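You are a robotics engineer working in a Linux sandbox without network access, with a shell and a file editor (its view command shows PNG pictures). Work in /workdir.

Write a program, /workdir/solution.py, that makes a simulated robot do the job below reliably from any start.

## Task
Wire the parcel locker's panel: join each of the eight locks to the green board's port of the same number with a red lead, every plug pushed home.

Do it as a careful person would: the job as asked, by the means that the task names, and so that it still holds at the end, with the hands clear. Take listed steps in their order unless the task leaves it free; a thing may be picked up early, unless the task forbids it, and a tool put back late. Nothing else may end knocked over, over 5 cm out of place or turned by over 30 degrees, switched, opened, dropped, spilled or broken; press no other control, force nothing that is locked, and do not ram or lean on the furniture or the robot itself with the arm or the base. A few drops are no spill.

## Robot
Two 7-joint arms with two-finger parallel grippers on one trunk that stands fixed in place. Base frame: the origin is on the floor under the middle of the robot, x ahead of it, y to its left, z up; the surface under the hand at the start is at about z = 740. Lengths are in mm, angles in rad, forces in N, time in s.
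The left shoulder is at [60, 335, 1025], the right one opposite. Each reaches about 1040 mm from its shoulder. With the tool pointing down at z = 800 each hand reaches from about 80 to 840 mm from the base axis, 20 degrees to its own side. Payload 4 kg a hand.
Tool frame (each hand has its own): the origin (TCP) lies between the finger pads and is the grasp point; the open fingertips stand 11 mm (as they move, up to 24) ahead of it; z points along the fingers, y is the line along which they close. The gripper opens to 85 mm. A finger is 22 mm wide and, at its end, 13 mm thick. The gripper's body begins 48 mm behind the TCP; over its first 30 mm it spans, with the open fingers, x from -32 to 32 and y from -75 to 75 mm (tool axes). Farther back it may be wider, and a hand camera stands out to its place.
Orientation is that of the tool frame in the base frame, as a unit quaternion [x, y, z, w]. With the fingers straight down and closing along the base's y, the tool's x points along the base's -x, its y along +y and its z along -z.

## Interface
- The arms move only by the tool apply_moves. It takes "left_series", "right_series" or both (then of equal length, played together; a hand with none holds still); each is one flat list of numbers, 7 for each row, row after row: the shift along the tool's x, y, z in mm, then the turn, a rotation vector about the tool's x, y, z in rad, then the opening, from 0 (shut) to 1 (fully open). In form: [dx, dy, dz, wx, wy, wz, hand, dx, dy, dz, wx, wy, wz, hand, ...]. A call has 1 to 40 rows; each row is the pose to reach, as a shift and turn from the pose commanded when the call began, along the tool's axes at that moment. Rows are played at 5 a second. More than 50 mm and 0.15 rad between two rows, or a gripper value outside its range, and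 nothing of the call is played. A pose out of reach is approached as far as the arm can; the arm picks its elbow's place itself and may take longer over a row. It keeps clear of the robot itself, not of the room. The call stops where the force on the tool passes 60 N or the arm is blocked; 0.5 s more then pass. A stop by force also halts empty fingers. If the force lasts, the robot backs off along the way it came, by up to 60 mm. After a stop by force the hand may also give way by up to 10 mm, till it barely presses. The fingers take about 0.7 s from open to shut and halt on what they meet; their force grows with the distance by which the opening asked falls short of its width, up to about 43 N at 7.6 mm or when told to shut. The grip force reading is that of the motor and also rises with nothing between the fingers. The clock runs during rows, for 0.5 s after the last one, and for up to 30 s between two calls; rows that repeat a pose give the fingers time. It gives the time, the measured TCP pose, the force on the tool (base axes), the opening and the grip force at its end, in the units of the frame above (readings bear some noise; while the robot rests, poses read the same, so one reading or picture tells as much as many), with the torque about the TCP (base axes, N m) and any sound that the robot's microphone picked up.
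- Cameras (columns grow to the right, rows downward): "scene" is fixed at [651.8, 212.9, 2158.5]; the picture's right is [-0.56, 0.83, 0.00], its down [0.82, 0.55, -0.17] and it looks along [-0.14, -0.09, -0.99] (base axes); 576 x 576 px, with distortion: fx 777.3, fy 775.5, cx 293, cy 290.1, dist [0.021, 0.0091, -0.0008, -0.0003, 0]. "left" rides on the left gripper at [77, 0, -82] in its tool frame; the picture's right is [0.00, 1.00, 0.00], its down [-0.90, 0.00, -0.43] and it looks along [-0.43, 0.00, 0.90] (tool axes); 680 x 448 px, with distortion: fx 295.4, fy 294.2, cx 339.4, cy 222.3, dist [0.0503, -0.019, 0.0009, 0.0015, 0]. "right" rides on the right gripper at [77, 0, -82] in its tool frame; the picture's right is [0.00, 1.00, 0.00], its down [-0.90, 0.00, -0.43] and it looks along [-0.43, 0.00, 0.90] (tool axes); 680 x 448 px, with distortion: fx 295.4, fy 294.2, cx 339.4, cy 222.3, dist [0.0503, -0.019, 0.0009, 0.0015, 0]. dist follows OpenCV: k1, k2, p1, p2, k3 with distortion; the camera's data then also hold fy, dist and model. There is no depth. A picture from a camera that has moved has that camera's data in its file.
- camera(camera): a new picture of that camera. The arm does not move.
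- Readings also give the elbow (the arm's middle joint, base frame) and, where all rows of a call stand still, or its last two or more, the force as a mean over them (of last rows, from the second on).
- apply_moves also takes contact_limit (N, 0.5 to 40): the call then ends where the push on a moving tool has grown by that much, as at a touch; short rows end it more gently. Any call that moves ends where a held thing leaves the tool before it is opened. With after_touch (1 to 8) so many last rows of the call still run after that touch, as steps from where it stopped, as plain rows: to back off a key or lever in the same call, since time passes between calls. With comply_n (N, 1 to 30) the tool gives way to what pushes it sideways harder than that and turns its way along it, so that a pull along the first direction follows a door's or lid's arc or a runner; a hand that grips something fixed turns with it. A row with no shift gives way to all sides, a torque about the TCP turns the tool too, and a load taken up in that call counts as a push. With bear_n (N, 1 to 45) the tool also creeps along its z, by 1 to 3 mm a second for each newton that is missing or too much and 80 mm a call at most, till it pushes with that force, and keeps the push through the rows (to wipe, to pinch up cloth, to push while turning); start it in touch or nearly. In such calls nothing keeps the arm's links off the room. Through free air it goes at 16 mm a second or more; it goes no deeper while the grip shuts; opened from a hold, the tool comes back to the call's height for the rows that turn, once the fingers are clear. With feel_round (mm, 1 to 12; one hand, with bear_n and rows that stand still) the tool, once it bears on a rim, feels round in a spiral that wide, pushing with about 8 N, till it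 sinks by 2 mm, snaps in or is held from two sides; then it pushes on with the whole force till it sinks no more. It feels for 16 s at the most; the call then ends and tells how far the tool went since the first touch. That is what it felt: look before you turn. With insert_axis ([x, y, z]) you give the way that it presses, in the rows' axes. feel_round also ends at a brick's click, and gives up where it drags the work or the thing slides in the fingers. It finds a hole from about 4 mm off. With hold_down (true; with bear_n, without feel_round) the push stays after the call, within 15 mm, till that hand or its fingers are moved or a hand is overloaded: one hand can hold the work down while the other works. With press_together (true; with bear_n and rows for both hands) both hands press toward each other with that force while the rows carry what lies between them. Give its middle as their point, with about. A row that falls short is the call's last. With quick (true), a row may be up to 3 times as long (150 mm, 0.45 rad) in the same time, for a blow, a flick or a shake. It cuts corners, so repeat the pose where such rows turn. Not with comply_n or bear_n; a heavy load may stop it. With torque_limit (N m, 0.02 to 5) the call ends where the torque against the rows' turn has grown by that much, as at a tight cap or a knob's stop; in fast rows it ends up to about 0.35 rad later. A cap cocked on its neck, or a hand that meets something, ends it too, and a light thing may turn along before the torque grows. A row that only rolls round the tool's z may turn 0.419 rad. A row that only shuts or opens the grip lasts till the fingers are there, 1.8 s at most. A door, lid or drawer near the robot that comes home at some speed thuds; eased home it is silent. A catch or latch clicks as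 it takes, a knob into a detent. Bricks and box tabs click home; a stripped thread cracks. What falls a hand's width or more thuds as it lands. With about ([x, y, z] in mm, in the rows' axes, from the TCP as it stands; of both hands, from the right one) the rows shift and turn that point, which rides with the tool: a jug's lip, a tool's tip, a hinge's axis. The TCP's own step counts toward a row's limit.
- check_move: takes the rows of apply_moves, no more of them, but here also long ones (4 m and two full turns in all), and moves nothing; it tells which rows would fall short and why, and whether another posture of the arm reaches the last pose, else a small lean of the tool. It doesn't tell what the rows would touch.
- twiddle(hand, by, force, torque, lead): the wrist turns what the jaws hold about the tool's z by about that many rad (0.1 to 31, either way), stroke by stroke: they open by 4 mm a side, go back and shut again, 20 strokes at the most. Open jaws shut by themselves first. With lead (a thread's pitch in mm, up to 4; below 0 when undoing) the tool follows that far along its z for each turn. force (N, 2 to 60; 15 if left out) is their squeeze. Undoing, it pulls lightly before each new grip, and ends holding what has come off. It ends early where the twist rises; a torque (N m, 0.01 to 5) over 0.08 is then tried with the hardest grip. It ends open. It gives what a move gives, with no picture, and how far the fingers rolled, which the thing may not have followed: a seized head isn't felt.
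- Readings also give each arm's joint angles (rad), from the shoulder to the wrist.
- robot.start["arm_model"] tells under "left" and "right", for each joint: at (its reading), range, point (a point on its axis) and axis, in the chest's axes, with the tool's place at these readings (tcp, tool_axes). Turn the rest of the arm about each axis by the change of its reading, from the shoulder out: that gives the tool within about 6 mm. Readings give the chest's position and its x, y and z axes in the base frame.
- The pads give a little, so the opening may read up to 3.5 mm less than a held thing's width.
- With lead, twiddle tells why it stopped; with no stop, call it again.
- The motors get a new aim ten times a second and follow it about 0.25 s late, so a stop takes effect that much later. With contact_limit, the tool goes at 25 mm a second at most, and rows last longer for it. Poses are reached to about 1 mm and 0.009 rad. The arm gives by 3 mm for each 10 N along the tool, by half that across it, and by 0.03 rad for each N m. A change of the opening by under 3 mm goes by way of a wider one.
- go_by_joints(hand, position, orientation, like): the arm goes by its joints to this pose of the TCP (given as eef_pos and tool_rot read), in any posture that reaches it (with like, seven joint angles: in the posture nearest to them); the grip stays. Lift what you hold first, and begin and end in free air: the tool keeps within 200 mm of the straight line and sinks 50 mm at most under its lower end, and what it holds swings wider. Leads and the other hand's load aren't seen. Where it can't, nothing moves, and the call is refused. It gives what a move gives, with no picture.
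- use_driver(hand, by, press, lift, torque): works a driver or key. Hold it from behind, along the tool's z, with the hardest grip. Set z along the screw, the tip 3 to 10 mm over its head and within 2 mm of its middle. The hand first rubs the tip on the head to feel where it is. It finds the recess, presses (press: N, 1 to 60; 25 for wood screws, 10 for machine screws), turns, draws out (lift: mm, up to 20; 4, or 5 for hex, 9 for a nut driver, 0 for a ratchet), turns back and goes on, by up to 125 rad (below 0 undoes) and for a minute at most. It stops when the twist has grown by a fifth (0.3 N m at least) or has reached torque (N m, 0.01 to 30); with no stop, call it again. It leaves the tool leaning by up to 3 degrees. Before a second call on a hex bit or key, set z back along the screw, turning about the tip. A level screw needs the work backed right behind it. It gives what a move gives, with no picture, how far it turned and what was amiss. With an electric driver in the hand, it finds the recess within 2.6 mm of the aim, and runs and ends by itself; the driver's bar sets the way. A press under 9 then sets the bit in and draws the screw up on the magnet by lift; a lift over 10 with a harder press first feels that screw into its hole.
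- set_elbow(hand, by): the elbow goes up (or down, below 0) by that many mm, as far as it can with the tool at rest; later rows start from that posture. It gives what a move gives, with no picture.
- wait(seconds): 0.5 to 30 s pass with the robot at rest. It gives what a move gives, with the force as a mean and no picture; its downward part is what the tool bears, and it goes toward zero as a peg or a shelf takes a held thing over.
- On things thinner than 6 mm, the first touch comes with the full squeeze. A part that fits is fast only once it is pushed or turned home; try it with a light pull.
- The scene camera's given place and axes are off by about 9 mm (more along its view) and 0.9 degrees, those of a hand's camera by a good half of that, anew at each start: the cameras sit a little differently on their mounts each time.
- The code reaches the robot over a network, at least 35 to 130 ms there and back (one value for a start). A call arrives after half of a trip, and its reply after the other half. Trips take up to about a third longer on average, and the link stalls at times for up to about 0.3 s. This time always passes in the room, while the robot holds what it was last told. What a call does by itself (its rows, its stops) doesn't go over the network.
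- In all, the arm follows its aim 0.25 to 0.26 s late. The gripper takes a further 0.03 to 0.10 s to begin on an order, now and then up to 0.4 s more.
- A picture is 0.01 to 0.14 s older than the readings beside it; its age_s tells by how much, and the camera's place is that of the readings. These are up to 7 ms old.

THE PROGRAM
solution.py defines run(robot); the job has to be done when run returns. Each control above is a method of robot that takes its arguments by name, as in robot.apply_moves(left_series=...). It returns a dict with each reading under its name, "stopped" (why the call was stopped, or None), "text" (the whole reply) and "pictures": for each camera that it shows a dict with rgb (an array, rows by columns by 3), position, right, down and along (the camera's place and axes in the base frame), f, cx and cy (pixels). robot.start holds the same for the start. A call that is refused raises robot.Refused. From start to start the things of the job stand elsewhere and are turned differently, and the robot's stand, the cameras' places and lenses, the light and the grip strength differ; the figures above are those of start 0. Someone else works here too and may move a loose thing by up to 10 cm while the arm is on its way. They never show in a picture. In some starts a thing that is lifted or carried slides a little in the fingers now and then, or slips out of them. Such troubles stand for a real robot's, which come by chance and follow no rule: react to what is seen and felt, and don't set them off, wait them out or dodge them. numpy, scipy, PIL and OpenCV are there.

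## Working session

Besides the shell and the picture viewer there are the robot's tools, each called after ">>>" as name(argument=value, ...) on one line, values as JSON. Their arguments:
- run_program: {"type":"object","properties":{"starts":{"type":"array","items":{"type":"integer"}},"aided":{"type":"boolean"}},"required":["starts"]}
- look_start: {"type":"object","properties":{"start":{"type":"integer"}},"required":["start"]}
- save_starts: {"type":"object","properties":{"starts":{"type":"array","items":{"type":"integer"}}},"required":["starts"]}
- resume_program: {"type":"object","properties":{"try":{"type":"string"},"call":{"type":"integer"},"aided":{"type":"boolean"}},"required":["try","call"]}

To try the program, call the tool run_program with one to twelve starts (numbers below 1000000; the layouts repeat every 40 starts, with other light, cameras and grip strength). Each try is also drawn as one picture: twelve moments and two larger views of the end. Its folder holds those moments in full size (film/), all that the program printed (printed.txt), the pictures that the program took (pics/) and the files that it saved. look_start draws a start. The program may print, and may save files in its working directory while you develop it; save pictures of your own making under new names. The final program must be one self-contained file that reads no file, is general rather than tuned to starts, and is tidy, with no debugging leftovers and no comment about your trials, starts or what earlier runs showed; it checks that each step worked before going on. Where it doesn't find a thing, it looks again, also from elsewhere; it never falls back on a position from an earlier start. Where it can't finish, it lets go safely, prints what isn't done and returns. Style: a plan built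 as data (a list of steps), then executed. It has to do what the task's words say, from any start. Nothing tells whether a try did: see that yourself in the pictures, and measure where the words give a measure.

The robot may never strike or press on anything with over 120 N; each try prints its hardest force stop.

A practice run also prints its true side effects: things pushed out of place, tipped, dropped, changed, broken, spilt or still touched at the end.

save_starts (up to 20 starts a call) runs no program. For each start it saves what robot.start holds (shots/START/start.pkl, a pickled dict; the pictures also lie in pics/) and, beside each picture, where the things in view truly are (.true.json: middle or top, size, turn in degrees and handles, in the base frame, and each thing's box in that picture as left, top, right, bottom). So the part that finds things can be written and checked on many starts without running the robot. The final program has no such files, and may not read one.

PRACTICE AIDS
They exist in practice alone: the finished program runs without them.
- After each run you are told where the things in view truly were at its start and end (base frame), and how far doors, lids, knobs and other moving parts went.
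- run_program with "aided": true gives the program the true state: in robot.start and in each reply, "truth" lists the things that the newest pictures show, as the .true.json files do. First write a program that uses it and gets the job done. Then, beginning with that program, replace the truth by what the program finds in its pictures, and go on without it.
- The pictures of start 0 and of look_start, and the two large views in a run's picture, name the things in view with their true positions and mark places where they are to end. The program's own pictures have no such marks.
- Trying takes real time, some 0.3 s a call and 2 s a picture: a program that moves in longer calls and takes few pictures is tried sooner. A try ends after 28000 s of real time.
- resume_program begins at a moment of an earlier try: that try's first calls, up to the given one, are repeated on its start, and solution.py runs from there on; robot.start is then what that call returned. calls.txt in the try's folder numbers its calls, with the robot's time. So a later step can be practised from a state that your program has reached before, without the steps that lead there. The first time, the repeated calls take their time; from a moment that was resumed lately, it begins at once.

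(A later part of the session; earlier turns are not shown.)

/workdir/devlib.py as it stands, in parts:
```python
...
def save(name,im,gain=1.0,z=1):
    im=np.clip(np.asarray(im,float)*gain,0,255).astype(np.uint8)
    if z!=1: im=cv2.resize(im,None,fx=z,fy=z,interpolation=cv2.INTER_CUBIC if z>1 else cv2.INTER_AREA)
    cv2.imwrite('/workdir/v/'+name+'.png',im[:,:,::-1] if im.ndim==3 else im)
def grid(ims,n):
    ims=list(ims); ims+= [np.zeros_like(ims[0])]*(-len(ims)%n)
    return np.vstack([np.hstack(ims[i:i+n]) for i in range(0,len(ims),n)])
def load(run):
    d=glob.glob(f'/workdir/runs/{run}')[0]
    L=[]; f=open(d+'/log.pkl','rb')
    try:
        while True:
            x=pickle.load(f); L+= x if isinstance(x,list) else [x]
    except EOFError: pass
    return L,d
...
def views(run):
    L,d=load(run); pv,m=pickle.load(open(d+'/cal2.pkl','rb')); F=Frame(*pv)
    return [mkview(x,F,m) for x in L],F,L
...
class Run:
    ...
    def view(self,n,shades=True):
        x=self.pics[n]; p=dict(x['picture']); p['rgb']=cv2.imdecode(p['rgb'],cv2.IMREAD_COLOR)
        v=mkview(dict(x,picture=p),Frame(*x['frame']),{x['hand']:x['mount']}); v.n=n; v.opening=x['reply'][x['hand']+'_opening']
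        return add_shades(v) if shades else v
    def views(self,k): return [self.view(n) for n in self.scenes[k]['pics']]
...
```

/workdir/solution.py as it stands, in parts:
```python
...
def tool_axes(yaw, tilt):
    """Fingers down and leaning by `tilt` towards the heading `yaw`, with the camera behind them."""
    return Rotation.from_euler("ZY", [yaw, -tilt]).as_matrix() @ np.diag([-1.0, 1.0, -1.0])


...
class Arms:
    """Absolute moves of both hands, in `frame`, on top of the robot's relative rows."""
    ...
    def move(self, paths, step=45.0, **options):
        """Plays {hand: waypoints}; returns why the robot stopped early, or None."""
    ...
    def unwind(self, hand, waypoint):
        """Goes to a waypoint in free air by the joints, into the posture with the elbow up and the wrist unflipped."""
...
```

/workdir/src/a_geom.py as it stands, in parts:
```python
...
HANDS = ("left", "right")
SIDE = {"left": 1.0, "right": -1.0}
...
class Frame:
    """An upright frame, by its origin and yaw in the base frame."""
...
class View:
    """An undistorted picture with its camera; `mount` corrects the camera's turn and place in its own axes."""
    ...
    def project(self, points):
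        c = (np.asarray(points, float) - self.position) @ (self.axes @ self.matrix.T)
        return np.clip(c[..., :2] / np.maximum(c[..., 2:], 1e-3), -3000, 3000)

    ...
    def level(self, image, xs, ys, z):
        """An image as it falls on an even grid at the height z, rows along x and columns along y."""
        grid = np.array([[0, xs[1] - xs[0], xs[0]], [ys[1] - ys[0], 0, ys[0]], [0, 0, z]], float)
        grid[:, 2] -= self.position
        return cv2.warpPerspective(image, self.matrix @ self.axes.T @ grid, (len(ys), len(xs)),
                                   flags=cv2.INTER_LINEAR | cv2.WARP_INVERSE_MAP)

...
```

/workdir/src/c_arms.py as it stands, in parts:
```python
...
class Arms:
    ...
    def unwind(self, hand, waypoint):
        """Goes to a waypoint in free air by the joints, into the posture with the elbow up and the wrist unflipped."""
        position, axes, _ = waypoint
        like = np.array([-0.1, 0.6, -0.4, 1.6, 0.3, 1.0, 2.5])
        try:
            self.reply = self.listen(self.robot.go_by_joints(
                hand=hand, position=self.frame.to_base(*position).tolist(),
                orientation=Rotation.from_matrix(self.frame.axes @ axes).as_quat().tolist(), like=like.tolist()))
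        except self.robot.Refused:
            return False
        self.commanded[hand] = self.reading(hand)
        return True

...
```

```bash
cd /workdir && cat > t8.py <<'E'
from devlib import *
R=Run(sys.argv[1]); lo,hi=int(sys.argv[2]),int(sys.argv[3])
k=-1
for x in R.L:
    if x['kind']=='scene':
        k=x['k']
        if lo<=k<=hi:
            r=R.pics[x['pics'][0]]['reply']; r2=R.pics[x['pics'][7]]['reply']
            print('S',k,'L',np.round(r['left_joint angles'],1),'R',np.round(r['right_joint angles'],1),'| L',np.round(r2['left_joint angles'],1),'R',np.round(r2['right_joint angles'],1))
    elif x['kind']=='take' and lo<=k<=hi:
        g=x['grasp']; h=g[3]; p=R.pics.get(x['next'])
        print('     take',h[0],np.round(g[2][0]),'yaw %.0f'%np.degrees(g[4]), np.round(p['reply'][h+'_joint angles'],1) if p and p['reply'][h+'_opening']<60 else '')
E
python3 t8.py 009_start0 0 20 | cut -c1-200; python3 t8.py 009_start9 0 16 | cut -c1-200
```

```text
S 0 L [-0.9  0.2 -0.9  2.   0.2  1.   3. ] R [ 0.2  0.4 -0.7  1.8  0.2  1.1  2.2] | L [-0.6  0.6 -0.8  1.8  0.5  1.   2.7] R [ 0.2  0.7 -0.5  1.6  0.4  1.   2.3]
     take l [-139.  174.    7.] yaw 9 [-0.1  0.6 -0.7  2.1  0.7  0.6  2. ]
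S 1 L [-1.   0.3 -1.1  2.   0.3  1.   2.9] R [ 0.1  0.4 -0.7  1.8  0.3  1.1  2.2] | L [-0.7  0.6 -0.9  1.8  0.6  1.   2.7] R [ 0.2  0.7 -0.5  1.6  0.4  1.   2.3]
     take l [-161.  309.    7.] yaw 2 [-0.6  0.5 -0.8  2.2  0.8  0.6  2.4]
S 2 L [-1.1  0.3 -1.2  2.   0.3  1.1  2.9] R [ 0.1  0.4 -0.7  1.8  0.3  1.1  2.2] | L [-0.7  0.6 -0.9  1.8  0.6  1.   2.6] R [ 0.2  0.7 -0.5  1.6  0.4  1.   2.3]
     take l [-159.  358.    6.] yaw 56 [-0.5  0.5 -0.5  2.1  0.6  0.6  1.7]
S 3 L [-1.1  0.3 -1.3  2.   0.4  1.1  2.8] R [ 0.1  0.4 -0.7  1.8  0.2  1.1  2.2] | L [-0.7  0.7 -1.   1.8  0.6  1.   2.6] R [ 0.2  0.6 -0.5  1.6  0.4  1.   2.3]
     take l [-121.  130.    8.] yaw 288 [ 0.5  0.5  0.3  2.  -0.5  0.6 -1.7]
S 4 L [ 1.1  0.3  1.5  2.1 -0.3  1.1 -2.6] R [ 0.1  0.4 -0.7  1.8  0.2  1.1  2.2] | L [ 0.7  0.8  1.3  1.8 -0.8  1.2 -2.3] R [ 0.2  0.6 -0.5  1.6  0.4  1.   2.3]
     take l [-78.  71.   7.] yaw -22 [ 1.2  0.9  1.2  1.9 -1.1  1.  -2.3]
S 5 L [ 1.1  0.5  1.7  2.1 -0.5  1.2 -2.3] R [ 0.1  0.4 -0.7  1.8  0.2  1.1  2.2] | L [ 0.7  0.8  1.4  1.9 -0.9  1.2 -2.2] R [ 0.2  0.6 -0.5  1.6  0.3  1.   2.3]
     take l [-92.  30.   6.] yaw -39 [ 1.3  0.9  1.2  1.9 -1.1  1.  -2.1]
S 6 L [ 1.1  0.5  1.7  2.1 -0.5  1.2 -2.3] R [ 0.2  0.4 -0.7  1.8  0.2  1.1  2.2] | L [ 0.7  0.8  1.4  1.8 -0.9  1.3 -2.2] R [ 0.2  0.6 -0.5  1.6  0.3  1.   2.3]
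     take r [ -84. -335.    7.] yaw -29 [-0.1  0.5 -0.3  2.   0.4  0.6  2.2]
S 7 L [ 1.1  0.6  1.8  2.1 -0.6  1.3 -2.2] R [ 0.2  0.4 -0.7  1.8  0.2  1.1  2.2] | L [ 0.7  0.9  1.5  1.8 -1.   1.3 -2.1] R [ 0.2  0.6 -0.5  1.6  0.3  1.   2.3]
     take r [ -43. -288.    6.] yaw 6 [-0.1  0.6 -0.4  1.9  0.5  0.6  2.6]
S 8 L [ 1.   0.7  1.8  2.1 -0.7  1.4 -2.1] R [ 0.3  0.4 -0.6  1.8  0.2  1.1  2.2] | L [ 0.8  1.   1.6  1.8 -1.   1.5 -2.1] R [ 0.3  0.6 -0.4  1.6  0.3  1.   2.4]
     take l [-79. -35.   7.] yaw -30 [ 1.4  1.2  1.5  1.7 -1.3  1.4 -2.3]
S 9 L [ 1.   0.8  1.9  2.1 -0.7  1.4 -2. ] R [ 0.3  0.4 -0.6  1.8  0.2  1.1  2.3] | L [ 0.8  1.1  1.7  1.9 -1.1  1.5 -2. ] R [ 0.3  0.6 -0.3  1.6  0.2  1.   2.4]
     take l [-102.  -76.    7.] yaw -31 [ 1.5  1.3  1.6  1.7 -1.4  1.4 -2.4]
S 10 L [ 1.   0.9  2.   2.1 -0.8  1.6 -1.9] R [ 0.2  0.4 -0.6  1.8  0.2  1.1  2.2] | L [ 0.8  1.1  1.7  1.8 -1.1  1.6 -2. ] R [ 0.3  0.6 -0.4  1.6  0.3  1.   2.4]
     take r [ -52. -205.    7.] yaw -1 [ 0.2  0.6 -0.3  1.9  0.4  0.6  2.4]
S 11 L [ 1.   0.9  2.   2.1 -0.8  1.6 -1.9] R [ 0.3  0.4 -0.6  1.8  0.2  1.1  2.2] | L [ 0.8  1.1  1.7  1.8 -1.1  1.6 -2. ] R [ 0.3  0.6 -0.4  1.6  0.3  1.   2.4]
     take r [ -38. -155.    7.] yaw -14 [ 0.4  0.6 -0.2  1.7  0.4  0.7  2.1]
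S 12 L [ 0.9  1.   2.   2.1 -0.8  1.6 -1.8] R [ 0.3  0.3 -0.5  1.8  0.1  1.1  2.3] | L [ 0.8  1.1  1.7  1.8 -1.1  1.6 -2. ] R [ 0.3  0.6 -0.3  1.6  0.2  1.   2.4]
     take r [ -82. -157.    6.] yaw 29 [ 0.1  0.6 -0.4  1.9  0.5  0.5  2.8]
S 13 L [ 0.9  0.9  2.   2.1 -0.8  1.6 -1.9] R [ 0.3  0.3 -0.5  1.8  0.2  1.1  2.3] | L [ 0.7  1.1  1.7  1.8 -1.1  1.6 -2. ] R [ 0.4  0.6 -0.3  1.6  0.2  1.   2.4]
     take r [-210. -215.    2.] yaw -121 
S 14 L [ 0.9  1.   2.   2.1 -0.8  1.6 -1.8] R [ 0.4  0.3 -0.3  1.8  0.1  1.1  2.4] | L [ 0.8  1.1  1.7  1.8 -1.1  1.6 -2. ] R [ 0.4  0.6 -0.3  1.6  0.2  1.   2.5]
     take r [-198. -235.    3.] yaw -121 
S 15 L [ 0.9  0.9  2.   2.1 -0.8  1.6 -1.9] R [ 0.5  0.3 -0.3  1.8  0.1  1.1  2.4] | L [ 0.8  1.1  1.7  1.8 -1.1  1.6 -2. ] R [ 0.4  0.6 -0.3  1.6  0.2  1.   2.4]
     take r [-201. -251.    2.] yaw -116 
S 16 L [ 0.9  1.   2.   2.1 -0.8  1.6 -1.8] R [ 0.5  0.3 -0.2  1.8  0.   1.1  2.4] | L [ 0.7  1.1  1.7  1.8 -1.1  1.6 -2. ] R [ 0.3  0.6 -0.3  1.6  0.2  1.   2.5]
     take r [-190. -255.    4.] yaw -108 
S 17 L [ 0.9  1.   2.   2.1 -0.8  1.6 -1.9] R [ 0.4  0.3 -0.3  1.8  0.1  1.1  2.4] | L [ 0.8  1.1  1.7  1.8 -1.1  1.6 -2. ] R [ 0.4  0.6 -0.3  1.6  0.2  1.   2.4]
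     take r [-223. -241.    7.] yaw -259 [ 0.7  0.5  0.7  2.3 -0.8  0.7 -0.8]
S 18 L [ 1.   0.7  1.8  2.1 -0.7  1.4 -2.1] R [ 1.6  0.8  1.7  1.8 -0.8  1.5 -2.9] | L [ 0.7  0.7  1.2  1.8 -0.8  1.2 -2.3] R [ 1.2  0.9  1.3  1.6 -0.9  1.3 -2.9]
     take l [-68. 228.   2.] yaw 51 
S 19 L [ 0.9  1.   2.   2.1 -0.8  1.6 -1.8] R [ 1.6  0.8  1.6  1.8 -0.8  1.5 -2.9] | L [ 0.7  1.2  1.8  1.8 -1.1  1.7 -2. ] R [ 1.2  0.9  1.3  1.6 -0.9  1.3 -2.9]
     take l [-78. 216.   2.] yaw 51 
S 20 L [ 0.9  0.9  2.   2.1 -0.8  1.6 -1.9] R [ 1.6  0.8  1.7  1.8 -0.8  1.5 -2.9] | L [ 0.7  0.8  1.3  1.8 -0.8  1.2 -2.3] R [ 1.2  0.9  1.3  1.6 -0.9  1.3 -2.9]
     take l [-88. 205.   2.] yaw 45 
S 0 L [-0.9  0.6 -1.1  1.7  0.5  1.2  2.8] R [ 0.3  0.6 -0.6  1.4  0.3  1.2  2.2] | L [-0.6  0.9 -0.9  1.4  0.7  1.2  2.8] R [ 0.3  0.9 -0.5  1.1  0.4  1.3  2.4]
     take r [-153. -252.    8.] yaw 3 [ 0.1  0.6 -0.4  1.8  0.6  0.6  2.3]
S 1 L [-0.9  0.6 -1.1  1.7  0.5  1.2  2.8] R [ 0.3  0.6 -0.6  1.4  0.3  1.2  2.2] | L [-0.6  0.8 -0.9  1.4  0.7  1.2  2.8] R [ 0.3  0.9 -0.5  1.1  0.4  1.3  2.4]
     take r [-131. -179.    7.] yaw 40 [-0.   0.8 -0.7  1.7  0.7  0.7  2.9]
S 2 L [-0.9  0.6 -1.1  1.7  0.5  1.2  2.8] R [ 0.3  0.6 -0.6  1.4  0.3  1.2  2.2] | L [-0.6  0.8 -0.9  1.4  0.7  1.2  2.8] R [ 0.3  0.9 -0.5  1.1  0.4  1.2  2.4]
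     take l [-88. 168.   7.] yaw -24 [-0.4  0.9 -0.9  1.7  0.9  0.9  2.7]
S 3 L [-0.9  0.6 -1.   1.7  0.5  1.2  2.8] R [ 0.3  0.6 -0.6  1.4  0.3  1.2  2.2] | L [-0.6  0.8 -0.9  1.4  0.7  1.2  2.8] R [ 0.3  0.9 -0.5  1.1  0.4  1.2  2.4]
     take l [-88.  68.   7.] yaw -24 [-0.2  0.9 -0.9  1.6  0.9  0.9  2.6]
S 4 L [-0.9  0.5 -1.   1.7  0.5  1.2  2.8] R [ 0.3  0.6 -0.6  1.4  0.3  1.2  2.2] | L [-0.6  0.8 -0.9  1.4  0.6  1.2  2.8] R [ 0.3  0.9 -0.5  1.1  0.4  1.2  2.4]
     take l [-105.  121.    7.] yaw -38 [-0.4  0.9 -1.   1.7  0.9  0.8  2.9]
S 5 L [-0.9  0.5 -1.   1.7  0.5  1.2  2.9] R [ 0.3  0.6 -0.6  1.4  0.3  1.2  2.2] | L [-0.6  0.8 -0.8  1.4  0.6  1.2  2.8] R [ 0.3  0.9 -0.5  1.1  0.4  1.2  2.4]
     take r [-103.   24.    7.] yaw -50 [ 0.7  1.1 -0.2  0.8  0.4  1.3  1.3]
S 6 L [-0.9  0.5 -1.   1.7  0.5  1.2  2.9] R [ 0.3  0.6 -0.6  1.4  0.3  1.2  2.2] | L [-0.6  0.8 -0.9  1.4  0.6  1.2  2.8] R [ 0.3  0.9 -0.5  1.1  0.4  1.2  2.4]
     take l [-59. 266.   6.] yaw -18 [-0.6  0.9 -0.9  1.6  0.8  0.9  2.9]
S 7 L [-0.9  0.5 -1.   1.7  0.5  1.2  2.9] R [ 0.3  0.6 -0.6  1.4  0.3  1.2  2.2] | L [-0.6  0.8 -0.8  1.4  0.6  1.2  2.8] R [ 0.3  0.9 -0.5  1.1  0.4  1.2  2.4]
     take l [-44. 307.   7.] yaw 28 [-0.4  0.8 -0.6  1.5  0.7  0.8  2.2]
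S 8 L [-0.9  0.5 -1.   1.7  0.5  1.2  2.9] R [ 0.3  0.6 -0.6  1.4  0.3  1.2  2.2] | L [-0.6  0.8 -0.8  1.4  0.6  1.2  2.8] R [ 0.3  0.9 -0.5  1.1  0.4  1.2  2.4]
     take l [-110.  338.    7.] yaw -13 [-0.8  0.8 -0.9  1.8  0.8  0.8  2.9]
S 9 L [-0.9  0.5 -1.   1.7  0.5  1.2  2.9] R [ 0.3  0.6 -0.6  1.4  0.3  1.2  2.2] | L [-0.6  0.8 -0.8  1.4  0.6  1.2  2.8] R [ 0.3  0.9 -0.5  1.1  0.4  1.2  2.4]
     take l [-94. 379.   5.] yaw 62 [-0.4  0.7 -0.4  1.6  0.6  0.8  1.7]
S 10 L [-0.9  0.5 -1.   1.7  0.5  1.2  2.9] R [ 0.3  0.6 -0.6  1.4  0.3  1.2  2.2] | L [-0.6  0.8 -0.8  1.4  0.6  1.2  2.8] R [ 0.3  0.9 -0.5  1.1  0.4  1.2  2.4]
     take r [-111. -344.    7.] yaw 29 [-0.4  0.8 -0.8  1.8  0.8  0.7  2.9]
S 11 L [-0.9  0.6 -1.   1.7  0.5  1.2  2.8] R [ 0.2  0.7 -0.8  1.4  0.4  1.3  2.1] | L [-0.6  0.8 -0.9  1.4  0.7  1.2  2.8] R [ 0.2  0.9 -0.7  1.1  0.6  1.3  2.3]
     take r [ -79. -375.    6.] yaw -59 [-0.1  0.8 -0.4  1.5  0.5  0.9  1.6]
S 12 L [-0.9  0.6 -1.   1.7  0.5  1.2  2.8] R [ 0.2  0.7 -0.8  1.4  0.5  1.3  2.1] | L [-0.6  0.8 -0.9  1.4  0.7  1.2  2.8] R [ 0.2  0.9 -0.7  1.1  0.6  1.3  2.3]
     take r [-125.  -17.    7.] yaw -1 [ 0.4  0.9 -0.6  1.3  0.7  1.   2. ]
S 13 L [-0.9  0.6 -1.   1.7  0.5  1.2  2.8] R [ 0.2  0.7 -0.8  1.4  0.4  1.3  2.1] | L [-0.6  0.8 -0.9  1.4  0.6  1.2  2.8] R [ 0.2  0.9 -0.7  1.1  0.5  1.3  2.3]
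     take r [ -59. -136.    7.] yaw -14 [ 0.3  0.9 -0.5  1.3  0.6  1.   2. ]
S 14 L [-0.9  0.5 -1.   1.7  0.5  1.2  2.9] R [ 0.2  0.7 -0.8  1.4  0.4  1.3  2.2] | L [-0.6  0.8 -0.9  1.4  0.6  1.2  2.8] R [ 0.2  0.9 -0.7  1.1  0.5  1.3  2.3]
     take r [-88. -73.   7.] yaw -12 [ 0.4  0.9 -0.5  1.3  0.7  1.   1.9]
S 15 L [-0.9  0.5 -1.   1.7  0.5  1.2  2.9] R [ 0.2  0.7 -0.8  1.4  0.4  1.3  2.1] | L [-0.6  0.8 -0.8  1.4  0.6  1.2  2.8] R [ 0.2  0.9 -0.7  1.1  0.5  1.3  2.3]
     take r [ -79. -101.    5.] yaw 19 
S 16 L [-0.9  0.5 -1.   1.7  0.5  1.2  2.9] R [ 0.2  0.6 -0.7  1.4  0.4  1.3  2.2] | L [-0.6  0.8 -0.8  1.4  0.6  1.2  2.8] R [ 0.2  0.9 -0.6  1.1  0.5  1.3  2.3]
     take r [-199. -138.    2.] yaw -118 
```

```bash
cd /workdir && cat build.sh && cat > x_yaw.py <<'E'
def run(robot):
    arms=Arms(robot); h='left'
    arms.move({'right':[(np.array([380,-400,1050.]),tool_axes(0,0),85.)]})
    for x,y in [(470,0),(470,150),(470,330),(620,100),(620,380),(380,250)]:
        p=np.array([x,y,900.])
        ok=arms.unwind(h,(p,tool_axes(0,0.15),None))
        print('AT',x,y,ok,np.round(arms.reply[h+'_joint angles'],1),np.round(arms.reply[h+'_elbow']))
        for yaw in range(-30,-181,-20):
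            r=arms.move({h:[(p,tool_axes(np.radians(yaw),0.15),None)]})
            print('  ',yaw,arms.reply['time'],np.round(arms.reply[h+'_joint angles'],1),np.round(arms.reply[h+'_elbow']),(r or '')[:50])
            if r: break
        r=arms.move({h:[(p,tool_axes(np.radians(yaw/2),0.15),None),(p,tool_axes(0,0.15),None)]})
        print('   back',np.round(arms.reply[h+'_joint angles'],1),np.round(arms.reply[h+'_elbow']),(r or '')[:50])
E
sh build.sh x_yaw.py && tail -22 solution.py | head -5
```

```text
cd /workdir; cat src/*.py dev.py $1 > solution.py; python3 -m py_compile solution.py && echo built
built
_ti=Trouble.__init__
def _tr(self,*a): D('TROUBLE',f'c{_calls[0]}',*a); _ti(self,*a)
Trouble.__init__=_tr
_run=run
def run(robot):
```

>>> run_program(starts=[0])

```text
start 0: the program ran to its end; ended at 75 s after 35 calls; force stops 0; side effects: none; picture: runs/010_start0/film.png
truly, at the start (base frame, mm): lock lead middle [304.0, 359.0, 743.0]; barrel plug middle [418.0, 386.0, 746.0], turned -88.0 degrees; barrel plug middle [420.0, 339.0, 746.0], turned -88.0 degrees; lock lead middle [416.0, 275.0, 743.0]; barrel plug middle [518.0, 335.0, 746.0], turned -71.0 degrees; barrel plug middle [533.0, 290.0, 746.0], turned -71.0 degrees; lock lead middle [329.0, 166.0, 744.0]; barrel plug middle [441.0, 204.0, 746.0], turned -82.0 degrees; barrel plug middle [445.0, 156.0, 747.0], turned -85.0 degrees; lock lead middle [386.0, 121.0, 743.0]; barrel plug middle [502.0, 105.0, 746.0], turned -109.0 degrees; barrel plug middle [487.0, 61.0, 746.0], turned -109.0 degrees; lock lead middle [390.0, 31.0, 743.0]; barrel plug middle [501.0, -6.0, 746.0], turned -120.0 degrees; barrel plug middle [478.0, -46.0, 746.0], turned -120.0 degrees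; lock lead middle [343.0, -133.0, 744.0]
truly, at the end (base frame, mm): lock lead middle [304.0, 359.0, 743.0]; barrel plug middle [418.0, 386.0, 746.0], turned -88.0 degrees; barrel plug middle [420.0, 339.0, 746.0], turned -88.0 degrees; lock lead middle [416.0, 275.0, 743.0]; barrel plug middle [518.0, 335.0, 746.0], turned -71.0 degrees; barrel plug middle [533.0, 290.0, 746.0], turned -71.0 degrees; lock lead middle [329.0, 166.0, 744.0]; barrel plug middle [441.0, 204.0, 746.0], turned -82.0 degrees; barrel plug middle [445.0, 156.0, 747.0], turned -85.0 degrees; lock lead middle [386.0, 121.0, 743.0]; barrel plug middle [502.0, 105.0, 746.0], turned -109.0 degrees; barrel plug middle [487.0, 61.0, 746.0], turned -109.0 degrees; lock lead middle [390.0, 31.0, 743.0]; barrel plug middle [501.0, -6.0, 746.0], turned -120.0 degrees; barrel plug middle [478.0, -46.0, 746.0], turned -120.0 degrees; lock lead middle [343.0, -133.0, 744.0]
AT 470 0 True [ 0.4  0.7 -0.6  1.6  0.6  1.   2. ] [ 297.  241. 1359.]
   -30 7.9 [ 0.2  0.7 -0.8  1.6  0.6  0.9  2.5] [ 318.  276. 1354.] 
   -50 9.2 [ 0.1  0.7 -0.9  1.6  0.7  1.   2.8] [ 334.  298. 1345.] 
   -70 10.5 [ 0.   0.9 -1.2  1.6  0.8  1.1  3.1] [ 380.  334. 1301.] 
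   -90 12.3 [ 0.1  1.6 -2.2  1.5  1.6  2.   3.1] [ 478.  306. 1024.] 
   -110 13.2 [ 0.1  1.6 -2.2  1.5  1.6  2.   3.1] [ 480.  302. 1026.] out of reach
   back [ 0.1  1.3 -1.7  1.6  1.4  1.7  1.5] [ 459.  311. 1162.] 
AT 470 150 True [ 0.   0.5 -0.6  1.9  0.5  0.8  2.2] [ 252.  333. 1396.]
   -30 21.7 [-0.2  0.5 -0.8  1.9  0.5  0.8  2.8] [ 269.  377. 1389.] 
   -50 23.0 [-0.3  0.7 -1.1  1.8  0.7  0.9  3. ] [ 294.  421. 1362.] 
   -70 24.4 [-0.4  1.  -1.5  1.8  1.   1.2  3.1] [ 375.  495. 1254.] 
   -90 26.0 [-0.2  1.6 -2.2  1.8  1.5  2.   3.1] [ 462.  451. 1014.] out of reach
   back [-0.3  1.2 -1.7  1.8  1.3  1.6  1.6] [ 426.  465. 1182.] 
AT 470 330 True [-0.6  0.5 -0.8  2.   0.5  0.8  2.6] [ 205.  441. 1406.]
   -30 34.6 [-0.8  0.6 -1.1  2.   0.7  0.9  3. ] [ 217.  518. 1370.] 
   -50 35.9 [-0.9  1.  -1.6  1.9  1.   1.2  3.1] [ 258.  621. 1256.] 
   -70 37.8 [-0.7  1.6 -2.2  1.9  1.4  2.   3.1] [ 375.  611. 1019.] out of reach
   back [-0.8  1.3 -1.9  2.   1.3  1.7  1.9] [ 328.  624. 1160.] 
AT 620 100 True [ 0.2  0.8 -0.5  1.3  0.4  1.1  2.4] [ 347.  284. 1327.]
   -30 46.8 [ 0.1  0.8 -0.6  1.3  0.5  1.1  2.9] [ 361.  320. 1319.] 
   -50 48.1 [-0.1  1.  -1.2  1.3  0.9  1.3  3.1] [ 411.  390. 1247.] 
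   -70 50.0 [-0.1  1.5 -2.   1.2  1.7  1.9  3.1] [ 470.  392. 1066.] out of reach
   back [-0.1  1.3 -1.7  1.3  1.5  1.7  2. ] [ 465.  384. 1128.] 
AT 620 380 True [-0.5  0.7 -0.7  1.5  0.6  1.   2.8] [ 301.  475. 1334.]
   -30 57.6 [-0.7  1.1 -1.4  1.4  1.   1.3  3.1] [ 321.  581. 1235.] 
   -50 59.0 [-0.7  1.4 -1.9  1.4  1.5  1.8  3.1] [ 372.  610. 1084.] out of reach
   back [-0.7  1.4 -1.8  1.5  1.5  1.7  2.3] [ 372.  600. 1123.] 
AT 380 250 True [-0.5  0.3 -0.9  2.2  0.5  0.7  2.4] [ 161.  390. 1428.]
   -30 66.4 [-0.7  0.4 -1.2  2.2  0.6  0.7  2.9] [ 174.  445. 1413.] 
   -50 67.6 [-0.8  0.6 -1.4  2.2  0.8  0.9  3. ] [ 212.  516. 1371.] 
   -70 68.9 [-0.8  1.  -1.7  2.1  1.   1.2  3.1] [ 283.  593. 1265.] 
   -90 70.3 [-0.6  1.5 -2.2  2.1  1.2  1.9  3.1] [ 406.  569. 1048.] 
   -110 71.2 [-0.5  1.6 -2.3  2.1  1.2  2.   3.1] [ 426.  541. 1012.] out of reach
   back [-0.6  1.1 -1.9  2.2  1.2  1.5  1.5] [ 355.  564. 1212.]
```

```bash
cd /workdir && sed -i 's/like = np.array(\[-0.1, 0.6, -0.4, 1.6, 0.3, 1.0, 2.5\])/like = np.array([-0.3, 0.6, -0.8, 1.7, -2.5, -1.0, -0.6])/' src/c_arms.py && cat > x_yaw.py <<'E'
def run(robot):
    arms=Arms(robot)
    q=lambda h:(arms.reply['time'],np.round(arms.reply[h+'_joint angles'],1),np.round(arms.reply[h+'_elbow']))
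    for h in HANDS:
        ok=arms.unwind(h,(np.array([400,SIDE[h]*330,1080.]),tool_axes(0,0),None)); print(h,ok,*q(h))
    h='left'
    for x,y,z,t in [(470,0,800,.15),(470,330,800,.35),(530,400,800,.15),(330,250,800,.3),(690,100,920,.15),(690,400,920,.15)]:
        p=np.array([x,y,z+30.])
        r=arms.move({h:[(p*[1,1,0]+950*Z,tool_axes(0,0),None),(p,tool_axes(0,t),None)]})
        print('AT',x,y,r,*q(h))
        for seq in ([-90,-175],[90,120,150]):
          for yaw in seq:
            r=arms.move({h:[(p,tool_axes(np.radians(yaw),t),None)]})
            print('  ',yaw,*q(h),(r or '')[:50])
            if r: break
          r=arms.move({h:[(p,tool_axes(0,t),None)]})
          print('   back',*q(h),(r or '')[:50])
E
sh build.sh x_yaw.py
```

```text
built
```

>>> run_program(starts=[0])

```text
start 0: the program ran to its end; ended at 165 s after 45 calls; force stops 0; side effects: locker panel is still touched; picture: runs/011_start0/film.png
truly, at the start (base frame, mm): lock lead middle [304.0, 359.0, 743.0]; barrel plug middle [418.0, 386.0, 746.0], turned -88.0 degrees; barrel plug middle [420.0, 339.0, 746.0], turned -88.0 degrees; lock lead middle [416.0, 275.0, 743.0]; barrel plug middle [518.0, 335.0, 746.0], turned -71.0 degrees; barrel plug middle [533.0, 290.0, 746.0], turned -71.0 degrees; lock lead middle [329.0, 166.0, 744.0]; barrel plug middle [441.0, 204.0, 746.0], turned -82.0 degrees; barrel plug middle [445.0, 156.0, 747.0], turned -85.0 degrees; lock lead middle [386.0, 121.0, 743.0]; barrel plug middle [502.0, 105.0, 746.0], turned -109.0 degrees; barrel plug middle [487.0, 61.0, 746.0], turned -109.0 degrees; lock lead middle [390.0, 31.0, 743.0]; barrel plug middle [501.0, -6.0, 746.0], turned -120.0 degrees; barrel plug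 middle [478.0, -46.0, 746.0], turned -120.0 degrees; lock lead middle [343.0, -133.0, 744.0]
truly, at the end (base frame, mm): lock lead middle [304.0, 359.0, 743.0]; barrel plug middle [418.0, 386.0, 746.0], turned -88.0 degrees; barrel plug middle [420.0, 339.0, 746.0], turned -88.0 degrees; lock lead middle [416.0, 275.0, 743.0]; barrel plug middle [518.0, 335.0, 746.0], turned -71.0 degrees; barrel plug middle [533.0, 290.0, 746.0], turned -71.0 degrees; lock lead middle [329.0, 166.0, 744.0]; barrel plug middle [441.0, 204.0, 746.0], turned -82.0 degrees; barrel plug middle [445.0, 156.0, 747.0], turned -85.0 degrees; lock lead middle [386.0, 121.0, 743.0]; barrel plug middle [502.0, 105.0, 746.0], turned -109.0 degrees; barrel plug middle [487.0, 61.0, 746.0], turned -109.0 degrees; lock lead middle [390.0, 31.0, 743.0]; barrel plug middle [501.0, -6.0, 746.0], turned -120.0 degrees; barrel plug middle [478.0, -46.0, 746.0], turned -120.0 degrees; lock lead middle [343.0, -133.0, 744.0]
 586. 1132.] 
   back 66.4 [-0.2  0.5 -0.3  2.3 -2.  -0.2 -1.2] [ 236.  383. 1402.] 
   90 69.7 [ 0.2  0.6 -0.1  1.9 -2.6 -0.8 -2.2] [ 292.  283. 1375.] 
   120 71.3 [ 0.2  0.7  0.   1.7 -2.8 -1.  -2.5] [ 318.  281. 1354.] 
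   150 73.1 [ 0.2  0.7  0.1  1.6 -3.  -1.1 -2.8] [ 341.  290. 1340.] 
   back 78.0 [-0.2  0.5 -0.3  2.3 -2.  -0.2 -1.2] [ 236.  379. 1404.] 
AT 530 400 None 80.7 [-0.6  0.7 -0.7  1.8 -2.4 -0.7 -0.5] [ 275.  497. 1345.]
   -90 83.9 [-0.9  1.  -1.2  1.7 -2.2 -1.1  1. ] [ 286.  612. 1245.] 
   -175 87.0 [-0.8  1.2 -1.4  1.5 -2.1 -1.5  2.4] [ 339.  604. 1180.] 
   back 92.5 [-0.7  0.7 -0.7  1.9 -2.4 -0.7 -0.5] [ 272.  503. 1346.] 
   90 95.7 [-0.2  0.7 -0.3  1.7 -2.7 -0.8 -1.9] [ 304.  387. 1361.] 
   120 97.5 [-0.2  0.7 -0.2  1.6 -2.8 -0.9 -2.3] [ 323.  389. 1347.] 
   150 99.2 [-0.2  0.7 -0.1  1.6 -2.9 -1.  -2.7] [ 331.  384. 1343.] 
   back 104.1 [-0.7  0.7 -0.8  1.9 -2.3 -0.7 -0.6] [ 274.  513. 1339.] 
AT 330 250 out of reach 107.9 [-0.3  0.3 -0.9  2.5 -1.9 -0.4 -1.7] [ 188.  378. 1423.]
   -90 109.6 [-0.7  0.8 -1.5  2.5 -1.7 -0.9 -1.7] [ 283.  513. 1333.] out of reach
   back 110.5 [-0.6  0.8 -1.5  2.5 -1.7 -0.9 -1.8] [ 292.  507. 1326.] out of reach
   90 114.0 [-0.1  0.6 -0.9  2.2 -2.3 -1.  -3. ] [ 300.  354. 1368.] 
   120 115.6 [ 0.1  0.5 -0.5  2.1 -2.6 -0.9 -3. ] [ 270.  312. 1385.] 
   150 117.2 [ 0.3  0.5 -0.1  2.1 -3.  -0.9 -3.1] [ 258.  276. 1394.] 
   back 122.3 [-0.1  0.4 -0.8  2.5 -1.8 -0.6 -2.3] [ 229.  353. 1411.] out of reach
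AT 690 100 None 126.0 [ 0.1  1.  -1.1  0.8 -2.2 -1.5 -0.8] [ 420.  318. 1241.]
   -90 129.2 [ 0.   1.1 -1.3  0.7 -2.1 -1.7  0.9] [ 438.  337. 1202.] 
   -175 132.1 [ 0.3  1.2 -1.3  0.  -2.  -1.9  2.2] [ 443.  233. 1166.] out of reach
   back 136.8 [ 0.1  1.  -1.   0.9 -2.3 -1.5 -0.7] [ 419.  308. 1244.] fell short
   90 140.4 [ 0.4  1.1 -0.7  0.4 -2.5 -1.8 -2.1] [ 419.  206. 1209.] stopped in row 13 (left hand): the arm was blocked
   back 143.6 [ 0.1  1.  -0.9  0.8 -2.3 -1.4 -0.7] [ 410.  312. 1258.] 
AT 690 400 None 146.0 [-0.5  0.9 -1.   1.1 -2.3 -1.3 -0.3] [ 348.  503. 1279.]
   -90 149.3 [-0.5  1.1 -1.3  0.8 -2.2 -1.7  1.3] [ 389.  522. 1207.] 
   -175 152.8 [-0.3  1.2 -1.3  0.4 -2.  -1.8  2.9] [ 436.  444. 1174.] stopped in row 12 (left hand): the arm was blocked
   back 158.3 [-0.5  0.9 -1.   1.1 -2.3 -1.3 -0.3] [ 349.  504. 1279.] 
   90 161.6 [-0.3  0.9 -0.6  0.8 -2.5 -1.5 -1.8] [ 378.  420. 1289.] fell short
   back 164.6 [-0.5  0.9 -1.   1.  -2.4 -1.3 -0.3] [ 342.  502. 1280.] fell short
```

```bash
cd /workdir && head -22 runs/011_start0/printed.txt; grep -a ">>" runs/011_start0/dev.txt | cut -c1-330 | head -8
```

```text
left True 13.3 [-0.8  0.1 -0.9  1.7 -3.  -1.4 -0.1] [  90.  373. 1442.]
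right True 25.6 [-0.8  0.1 -0.9  1.7 -3.  -1.4 -0.1] [  93. -374. 1443.]
AT 470 0 None 28.8 [ 0.4  0.8 -0.6  1.6 -2.4 -0.9 -1.3] [ 335.  235. 1325.]
   -90 32.1 [ 0.   1.  -1.1  1.6 -2.2 -1.   0.2] [ 412.  331. 1260.] 
   -175 35.1 [ 0.1  1.2 -1.3  1.4 -2.1 -1.4  1.7] [ 450.  311. 1175.] 
   back 40.6 [ 0.4  0.8 -0.6  1.6 -2.4 -0.9 -1.3] [ 336.  238. 1326.] 
   90 43.8 [ 0.6  0.8 -0.3  1.4 -2.8 -1.1 -2.5] [ 315.  161. 1315.] 
   120 45.5 [ 0.6  0.8 -0.2  1.3 -3.  -1.1 -2.9] [ 317.  156. 1312.] 
   150 46.7 [ 0.6  0.8 -0.1  1.3 -3.1 -1.1 -3.1] [ 311.  152. 1307.] out of reach
   back 51.0 [ 0.4  0.8 -0.6  1.6 -2.4 -0.9 -1.3] [ 335.  235. 1329.] 
AT 470 330 None 54.5 [-0.4  0.5 -0.5  2.3 -1.9 -0.2 -1.2] [ 232.  405. 1401.]
   -90 57.8 [-1.   1.1 -1.4  1.9 -2.2 -1.   0.9] [ 261.  652. 1210.] 
   -175 60.9 [-0.6  1.3 -1.5  1.5 -2.1 -1.7  2.2] [ 376.  586. 1132.] 
   back 66.4 [-0.2  0.5 -0.3  2.3 -2.  -0.2 -1.2] [ 236.  383. 1402.] 
   90 69.7 [ 0.2  0.6 -0.1  1.9 -2.6 -0.8 -2.2] [ 292.  283. 1375.] 
   120 71.3 [ 0.2  0.7  0.   1.7 -2.8 -1.  -2.5] [ 318.  281. 1354.] 
   150 73.1 [ 0.2  0.7  0.1  1.6 -3.  -1.1 -2.8] [ 341.  290. 1340.] 
   back 78.0 [-0.2  0.5 -0.3  2.3 -2.  -0.2 -1.2] [ 236.  379. 1404.] 
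AT 530 400 None 80.7 [-0.6  0.7 -0.7  1.8 -2.4 -0.7 -0.5] [ 275.  497. 1345.]
   -90 83.9 [-0.9  1.  -1.2  1.7 -2.2 -1.1  1. ] [ 286.  612. 1245.] 
   -175 87.0 [-0.8  1.2 -1.4  1.5 -2.1 -1.5  2.4] [ 339.  604. 1180.] 
   back 92.5 [-0.7  0.7 -0.7  1.9 -2.4 -0.7 -0.5] [ 272.  503. 1346.] 
   >> ['left hand out of reach, approached as far as the arm can: row 3 (row 3: joint 5, 7 at its end (1 is at the shoulder); short by 1.0 mm and 0.087 rad)']
   >> ['left hand out of reach, approached as far as the arm can: row 10 (row 10: joint 4 at its end (1 is at the shoulder); short by 14.0 mm and 0.035 rad)']
   >> ['left hand out of reach, approached as far as the arm can: row 2 (row 2: joint 4 at its end (1 is at the shoulder); short by 3.0 mm and 0.07 rad)']
   >> ['left hand out of reach, approached as far as the arm can: row 1 (row 1: joint 4 at its end (1 is at the shoulder); short by 5.0 mm and 0.052 rad)']
   >> ['left hand out of reach, approached as far as the arm can: row 19 (row 19: joint 4 at its end (1 is at the shoulder); short by 0.0 mm and 0.105 rad)']
   >> ['left hand out of reach, approached as far as the arm can: row 9 (row 9: joint 4 at its end (1 is at the shoulder); short by 2.0 mm and 0.07 rad)']
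   >> ['stops so far: 1']
   >> ['stops so far: 1']
```

```bash
cd /workdir && python3 -c "
import json,glob
for s in (0,5,9):
  seen=set()
  for f in glob.glob(f'shots/{s}/pics/*.true.json'):
    for t in json.load(open(f))['things']:
        if t['name'] not in seen and 'plug' not in t['name'] and 'lead' not in t['name']:
            seen.add(t['name']); print(s,{k:v for k,v in t.items() if k not in('box',)})
" | cut -c1-260; tail -12 runs/011_start0/dev.txt | cut -c1-200
```

```text
  c40 t=146.0 l [689.5 401.7 947.7] e [-0.5  1.7 -2.3] r [-3  6 10] F [-0.1 -0.4  0.2] o 85.2 0.0 
   >> ['stops so far: 1']
  c41 t=149.3 l [689.5 401.4 947.4] e [-0.5  1.4 -2.6] r [-9  6  5] F [0.7 0.  0.3] o 85.2 0.1 
   >> ['stops so far: 1']
  c42 t=152.8 l [725.7 404.6 946.4] e [0. 0. 0.] r [0 0 0] F [ 0.3 -1.3  0.1] o 85.3 0.1 stopped in row 12 (left hand): the arm was blocked (hand on  q [-0.3  1.2 -1.3  0.4 -2.  -1.8  2.9]
   >> ['stops so far: 2']
  c43 t=158.3 l [690.1 401.  949.6] e [ 0.1  1.  -0.4] r [ 0  2 -2] F [ 0.4  0.6 -0.7] o 85.0 0.1 
   >> ['stops so far: 2']
  c44 t=161.6 l [689.8 393.8 965.2] e [0. 0. 0.] r [0 0 0] F [-7.1 -6.7 17.6] o 80.8 0.0 fell short q [-0.3  0.9 -0.6  0.8 -2.5 -1.5 -1.8]
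   >> ['stops so far: 2']
  c45 t=164.6 l [698.8 405.  962.1] e [0. 0. 0.] r [0 0 0] F [12.2  0.7 32.1] o 80.8 0.0 fell short q [-0.5  0.9 -1.   1.  -2.4 -1.3 -0.3]
   >> ['stops so far: 2']
```

View /workdir/runs/011_start0/film.png

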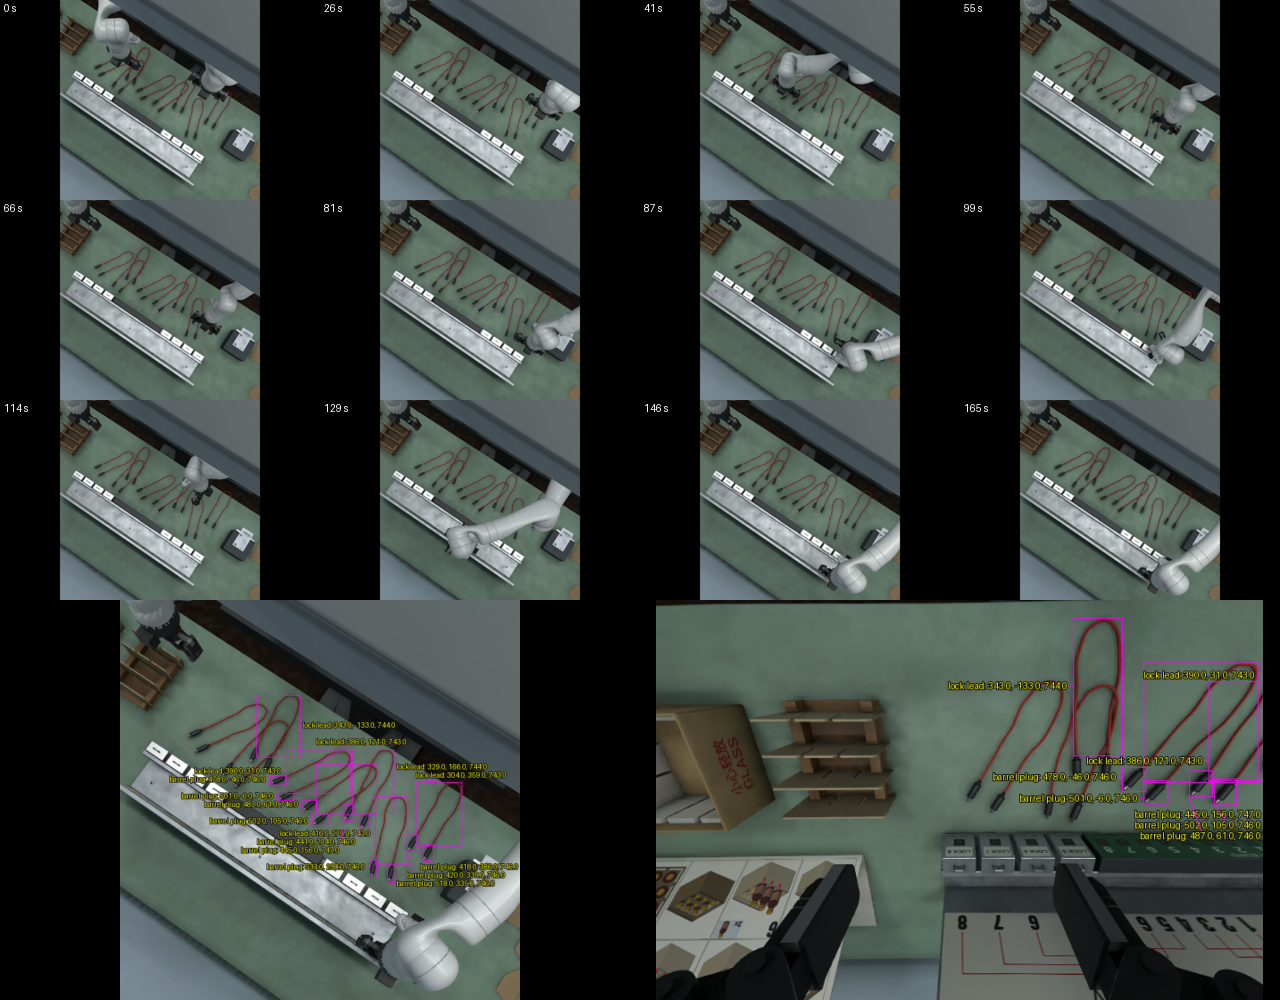

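```bash
cd /workdir && cat > t9.py <<'E'
from devlib import *
R=Run('009_start2')
V=R.views(0)
ims=[]
for n in R.scenes[0]['pics'][:2]+R.scenes[0]['pics'][4:6]:
    v=R.view(n); im=np.ascontiguousarray(np.clip(v.rgb*1.2,0,255).astype(np.uint8))
    for x,col in((60,(255,0,0)),(100,(0,255,0)),(140,(0,0,255))):
        for z in (100,220):
            p=v.project(np.array([[x,y,z] for y in np.arange(-400,401,20)])); cv2.polylines(im,[p.astype(np.int32)],False,col,1)
        for y in (-400,400):
            p=v.project(np.array([[x,y,z] for z in (0,220)])); cv2.polylines(im,[p.astype(np.int32)],False,col,1)
    ims.append(im)
save('a',grid(ims,2))
E
python3 t9.py
```

```text
(no output)
```

View /workdir/v/a.png

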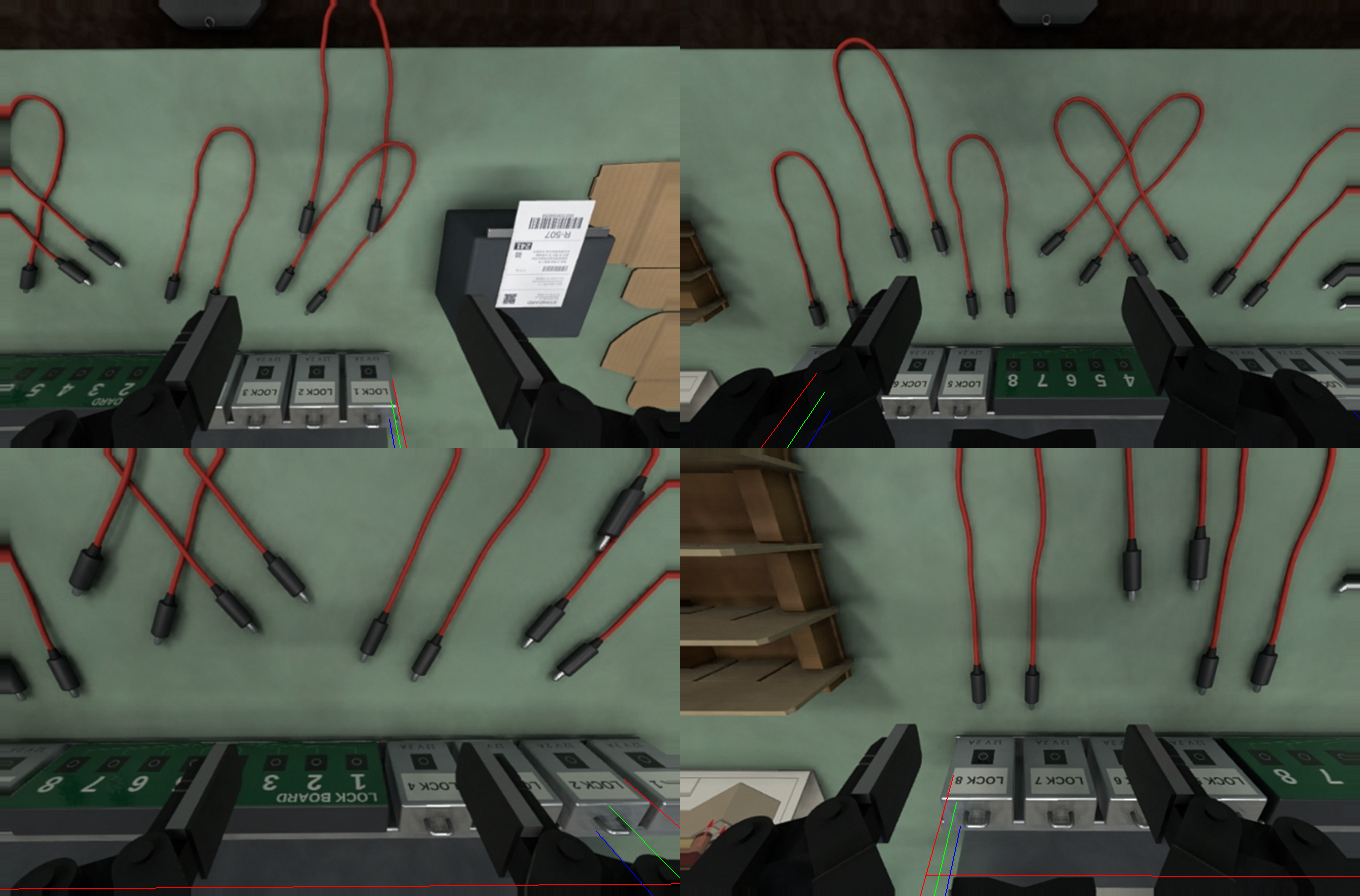

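```bash
cd /workdir && cat > t9.py <<'E'
from devlib import *
R=Run('009_start0'); x=R.pics[R.scenes[0]['pics'][0]]; F=Frame(*x['frame']); print(F.values)
s=pickle.load(open('shots/0/start.pkl','rb'))
ims=[]
for h in ('left','right'):
    v=View(s['pictures'][h],np.zeros(6),F); print(v.position)
    im=np.ascontiguousarray(np.clip(v.rgb*1.2,0,255).astype(np.uint8))
    for x,col in((60,(255,0,0)),(100,(0,255,0)),(140,(0,0,255))):
        for z in (100,220):
            p=v.project(np.array([[x,y,z] for y in np.arange(-400,401,20)])); cv2.polylines(im,[p.astype(np.int32)],False,col,1)
        for y in (-400,400):
            p=v.project(np.array([[x,y,z] for z in (0,220)])); cv2.polylines(im,[p.astype(np.int32)],False,col,1)
    ims.append(im)
v=View(s['pictures']['scene'],np.zeros(6),F); print(v.position)
xs=np.arange(300,-100,-1.);ys=np.arange(680,-680,-1.)
t=v.level(v.rgb,xs,ys,200.)
for x in (0,60,100,140): t[300-x,::4]=(255,0,0)
save('a',np.vstack([grid(ims,2),t]))
E
python3 t9.py
```

```text
[580.15  29.87 740.04  -0.  ]
[-261.97  205.9   524.36]
[-209.04 -135.39  403.76]
[  71.63  183.04 1418.46]
```

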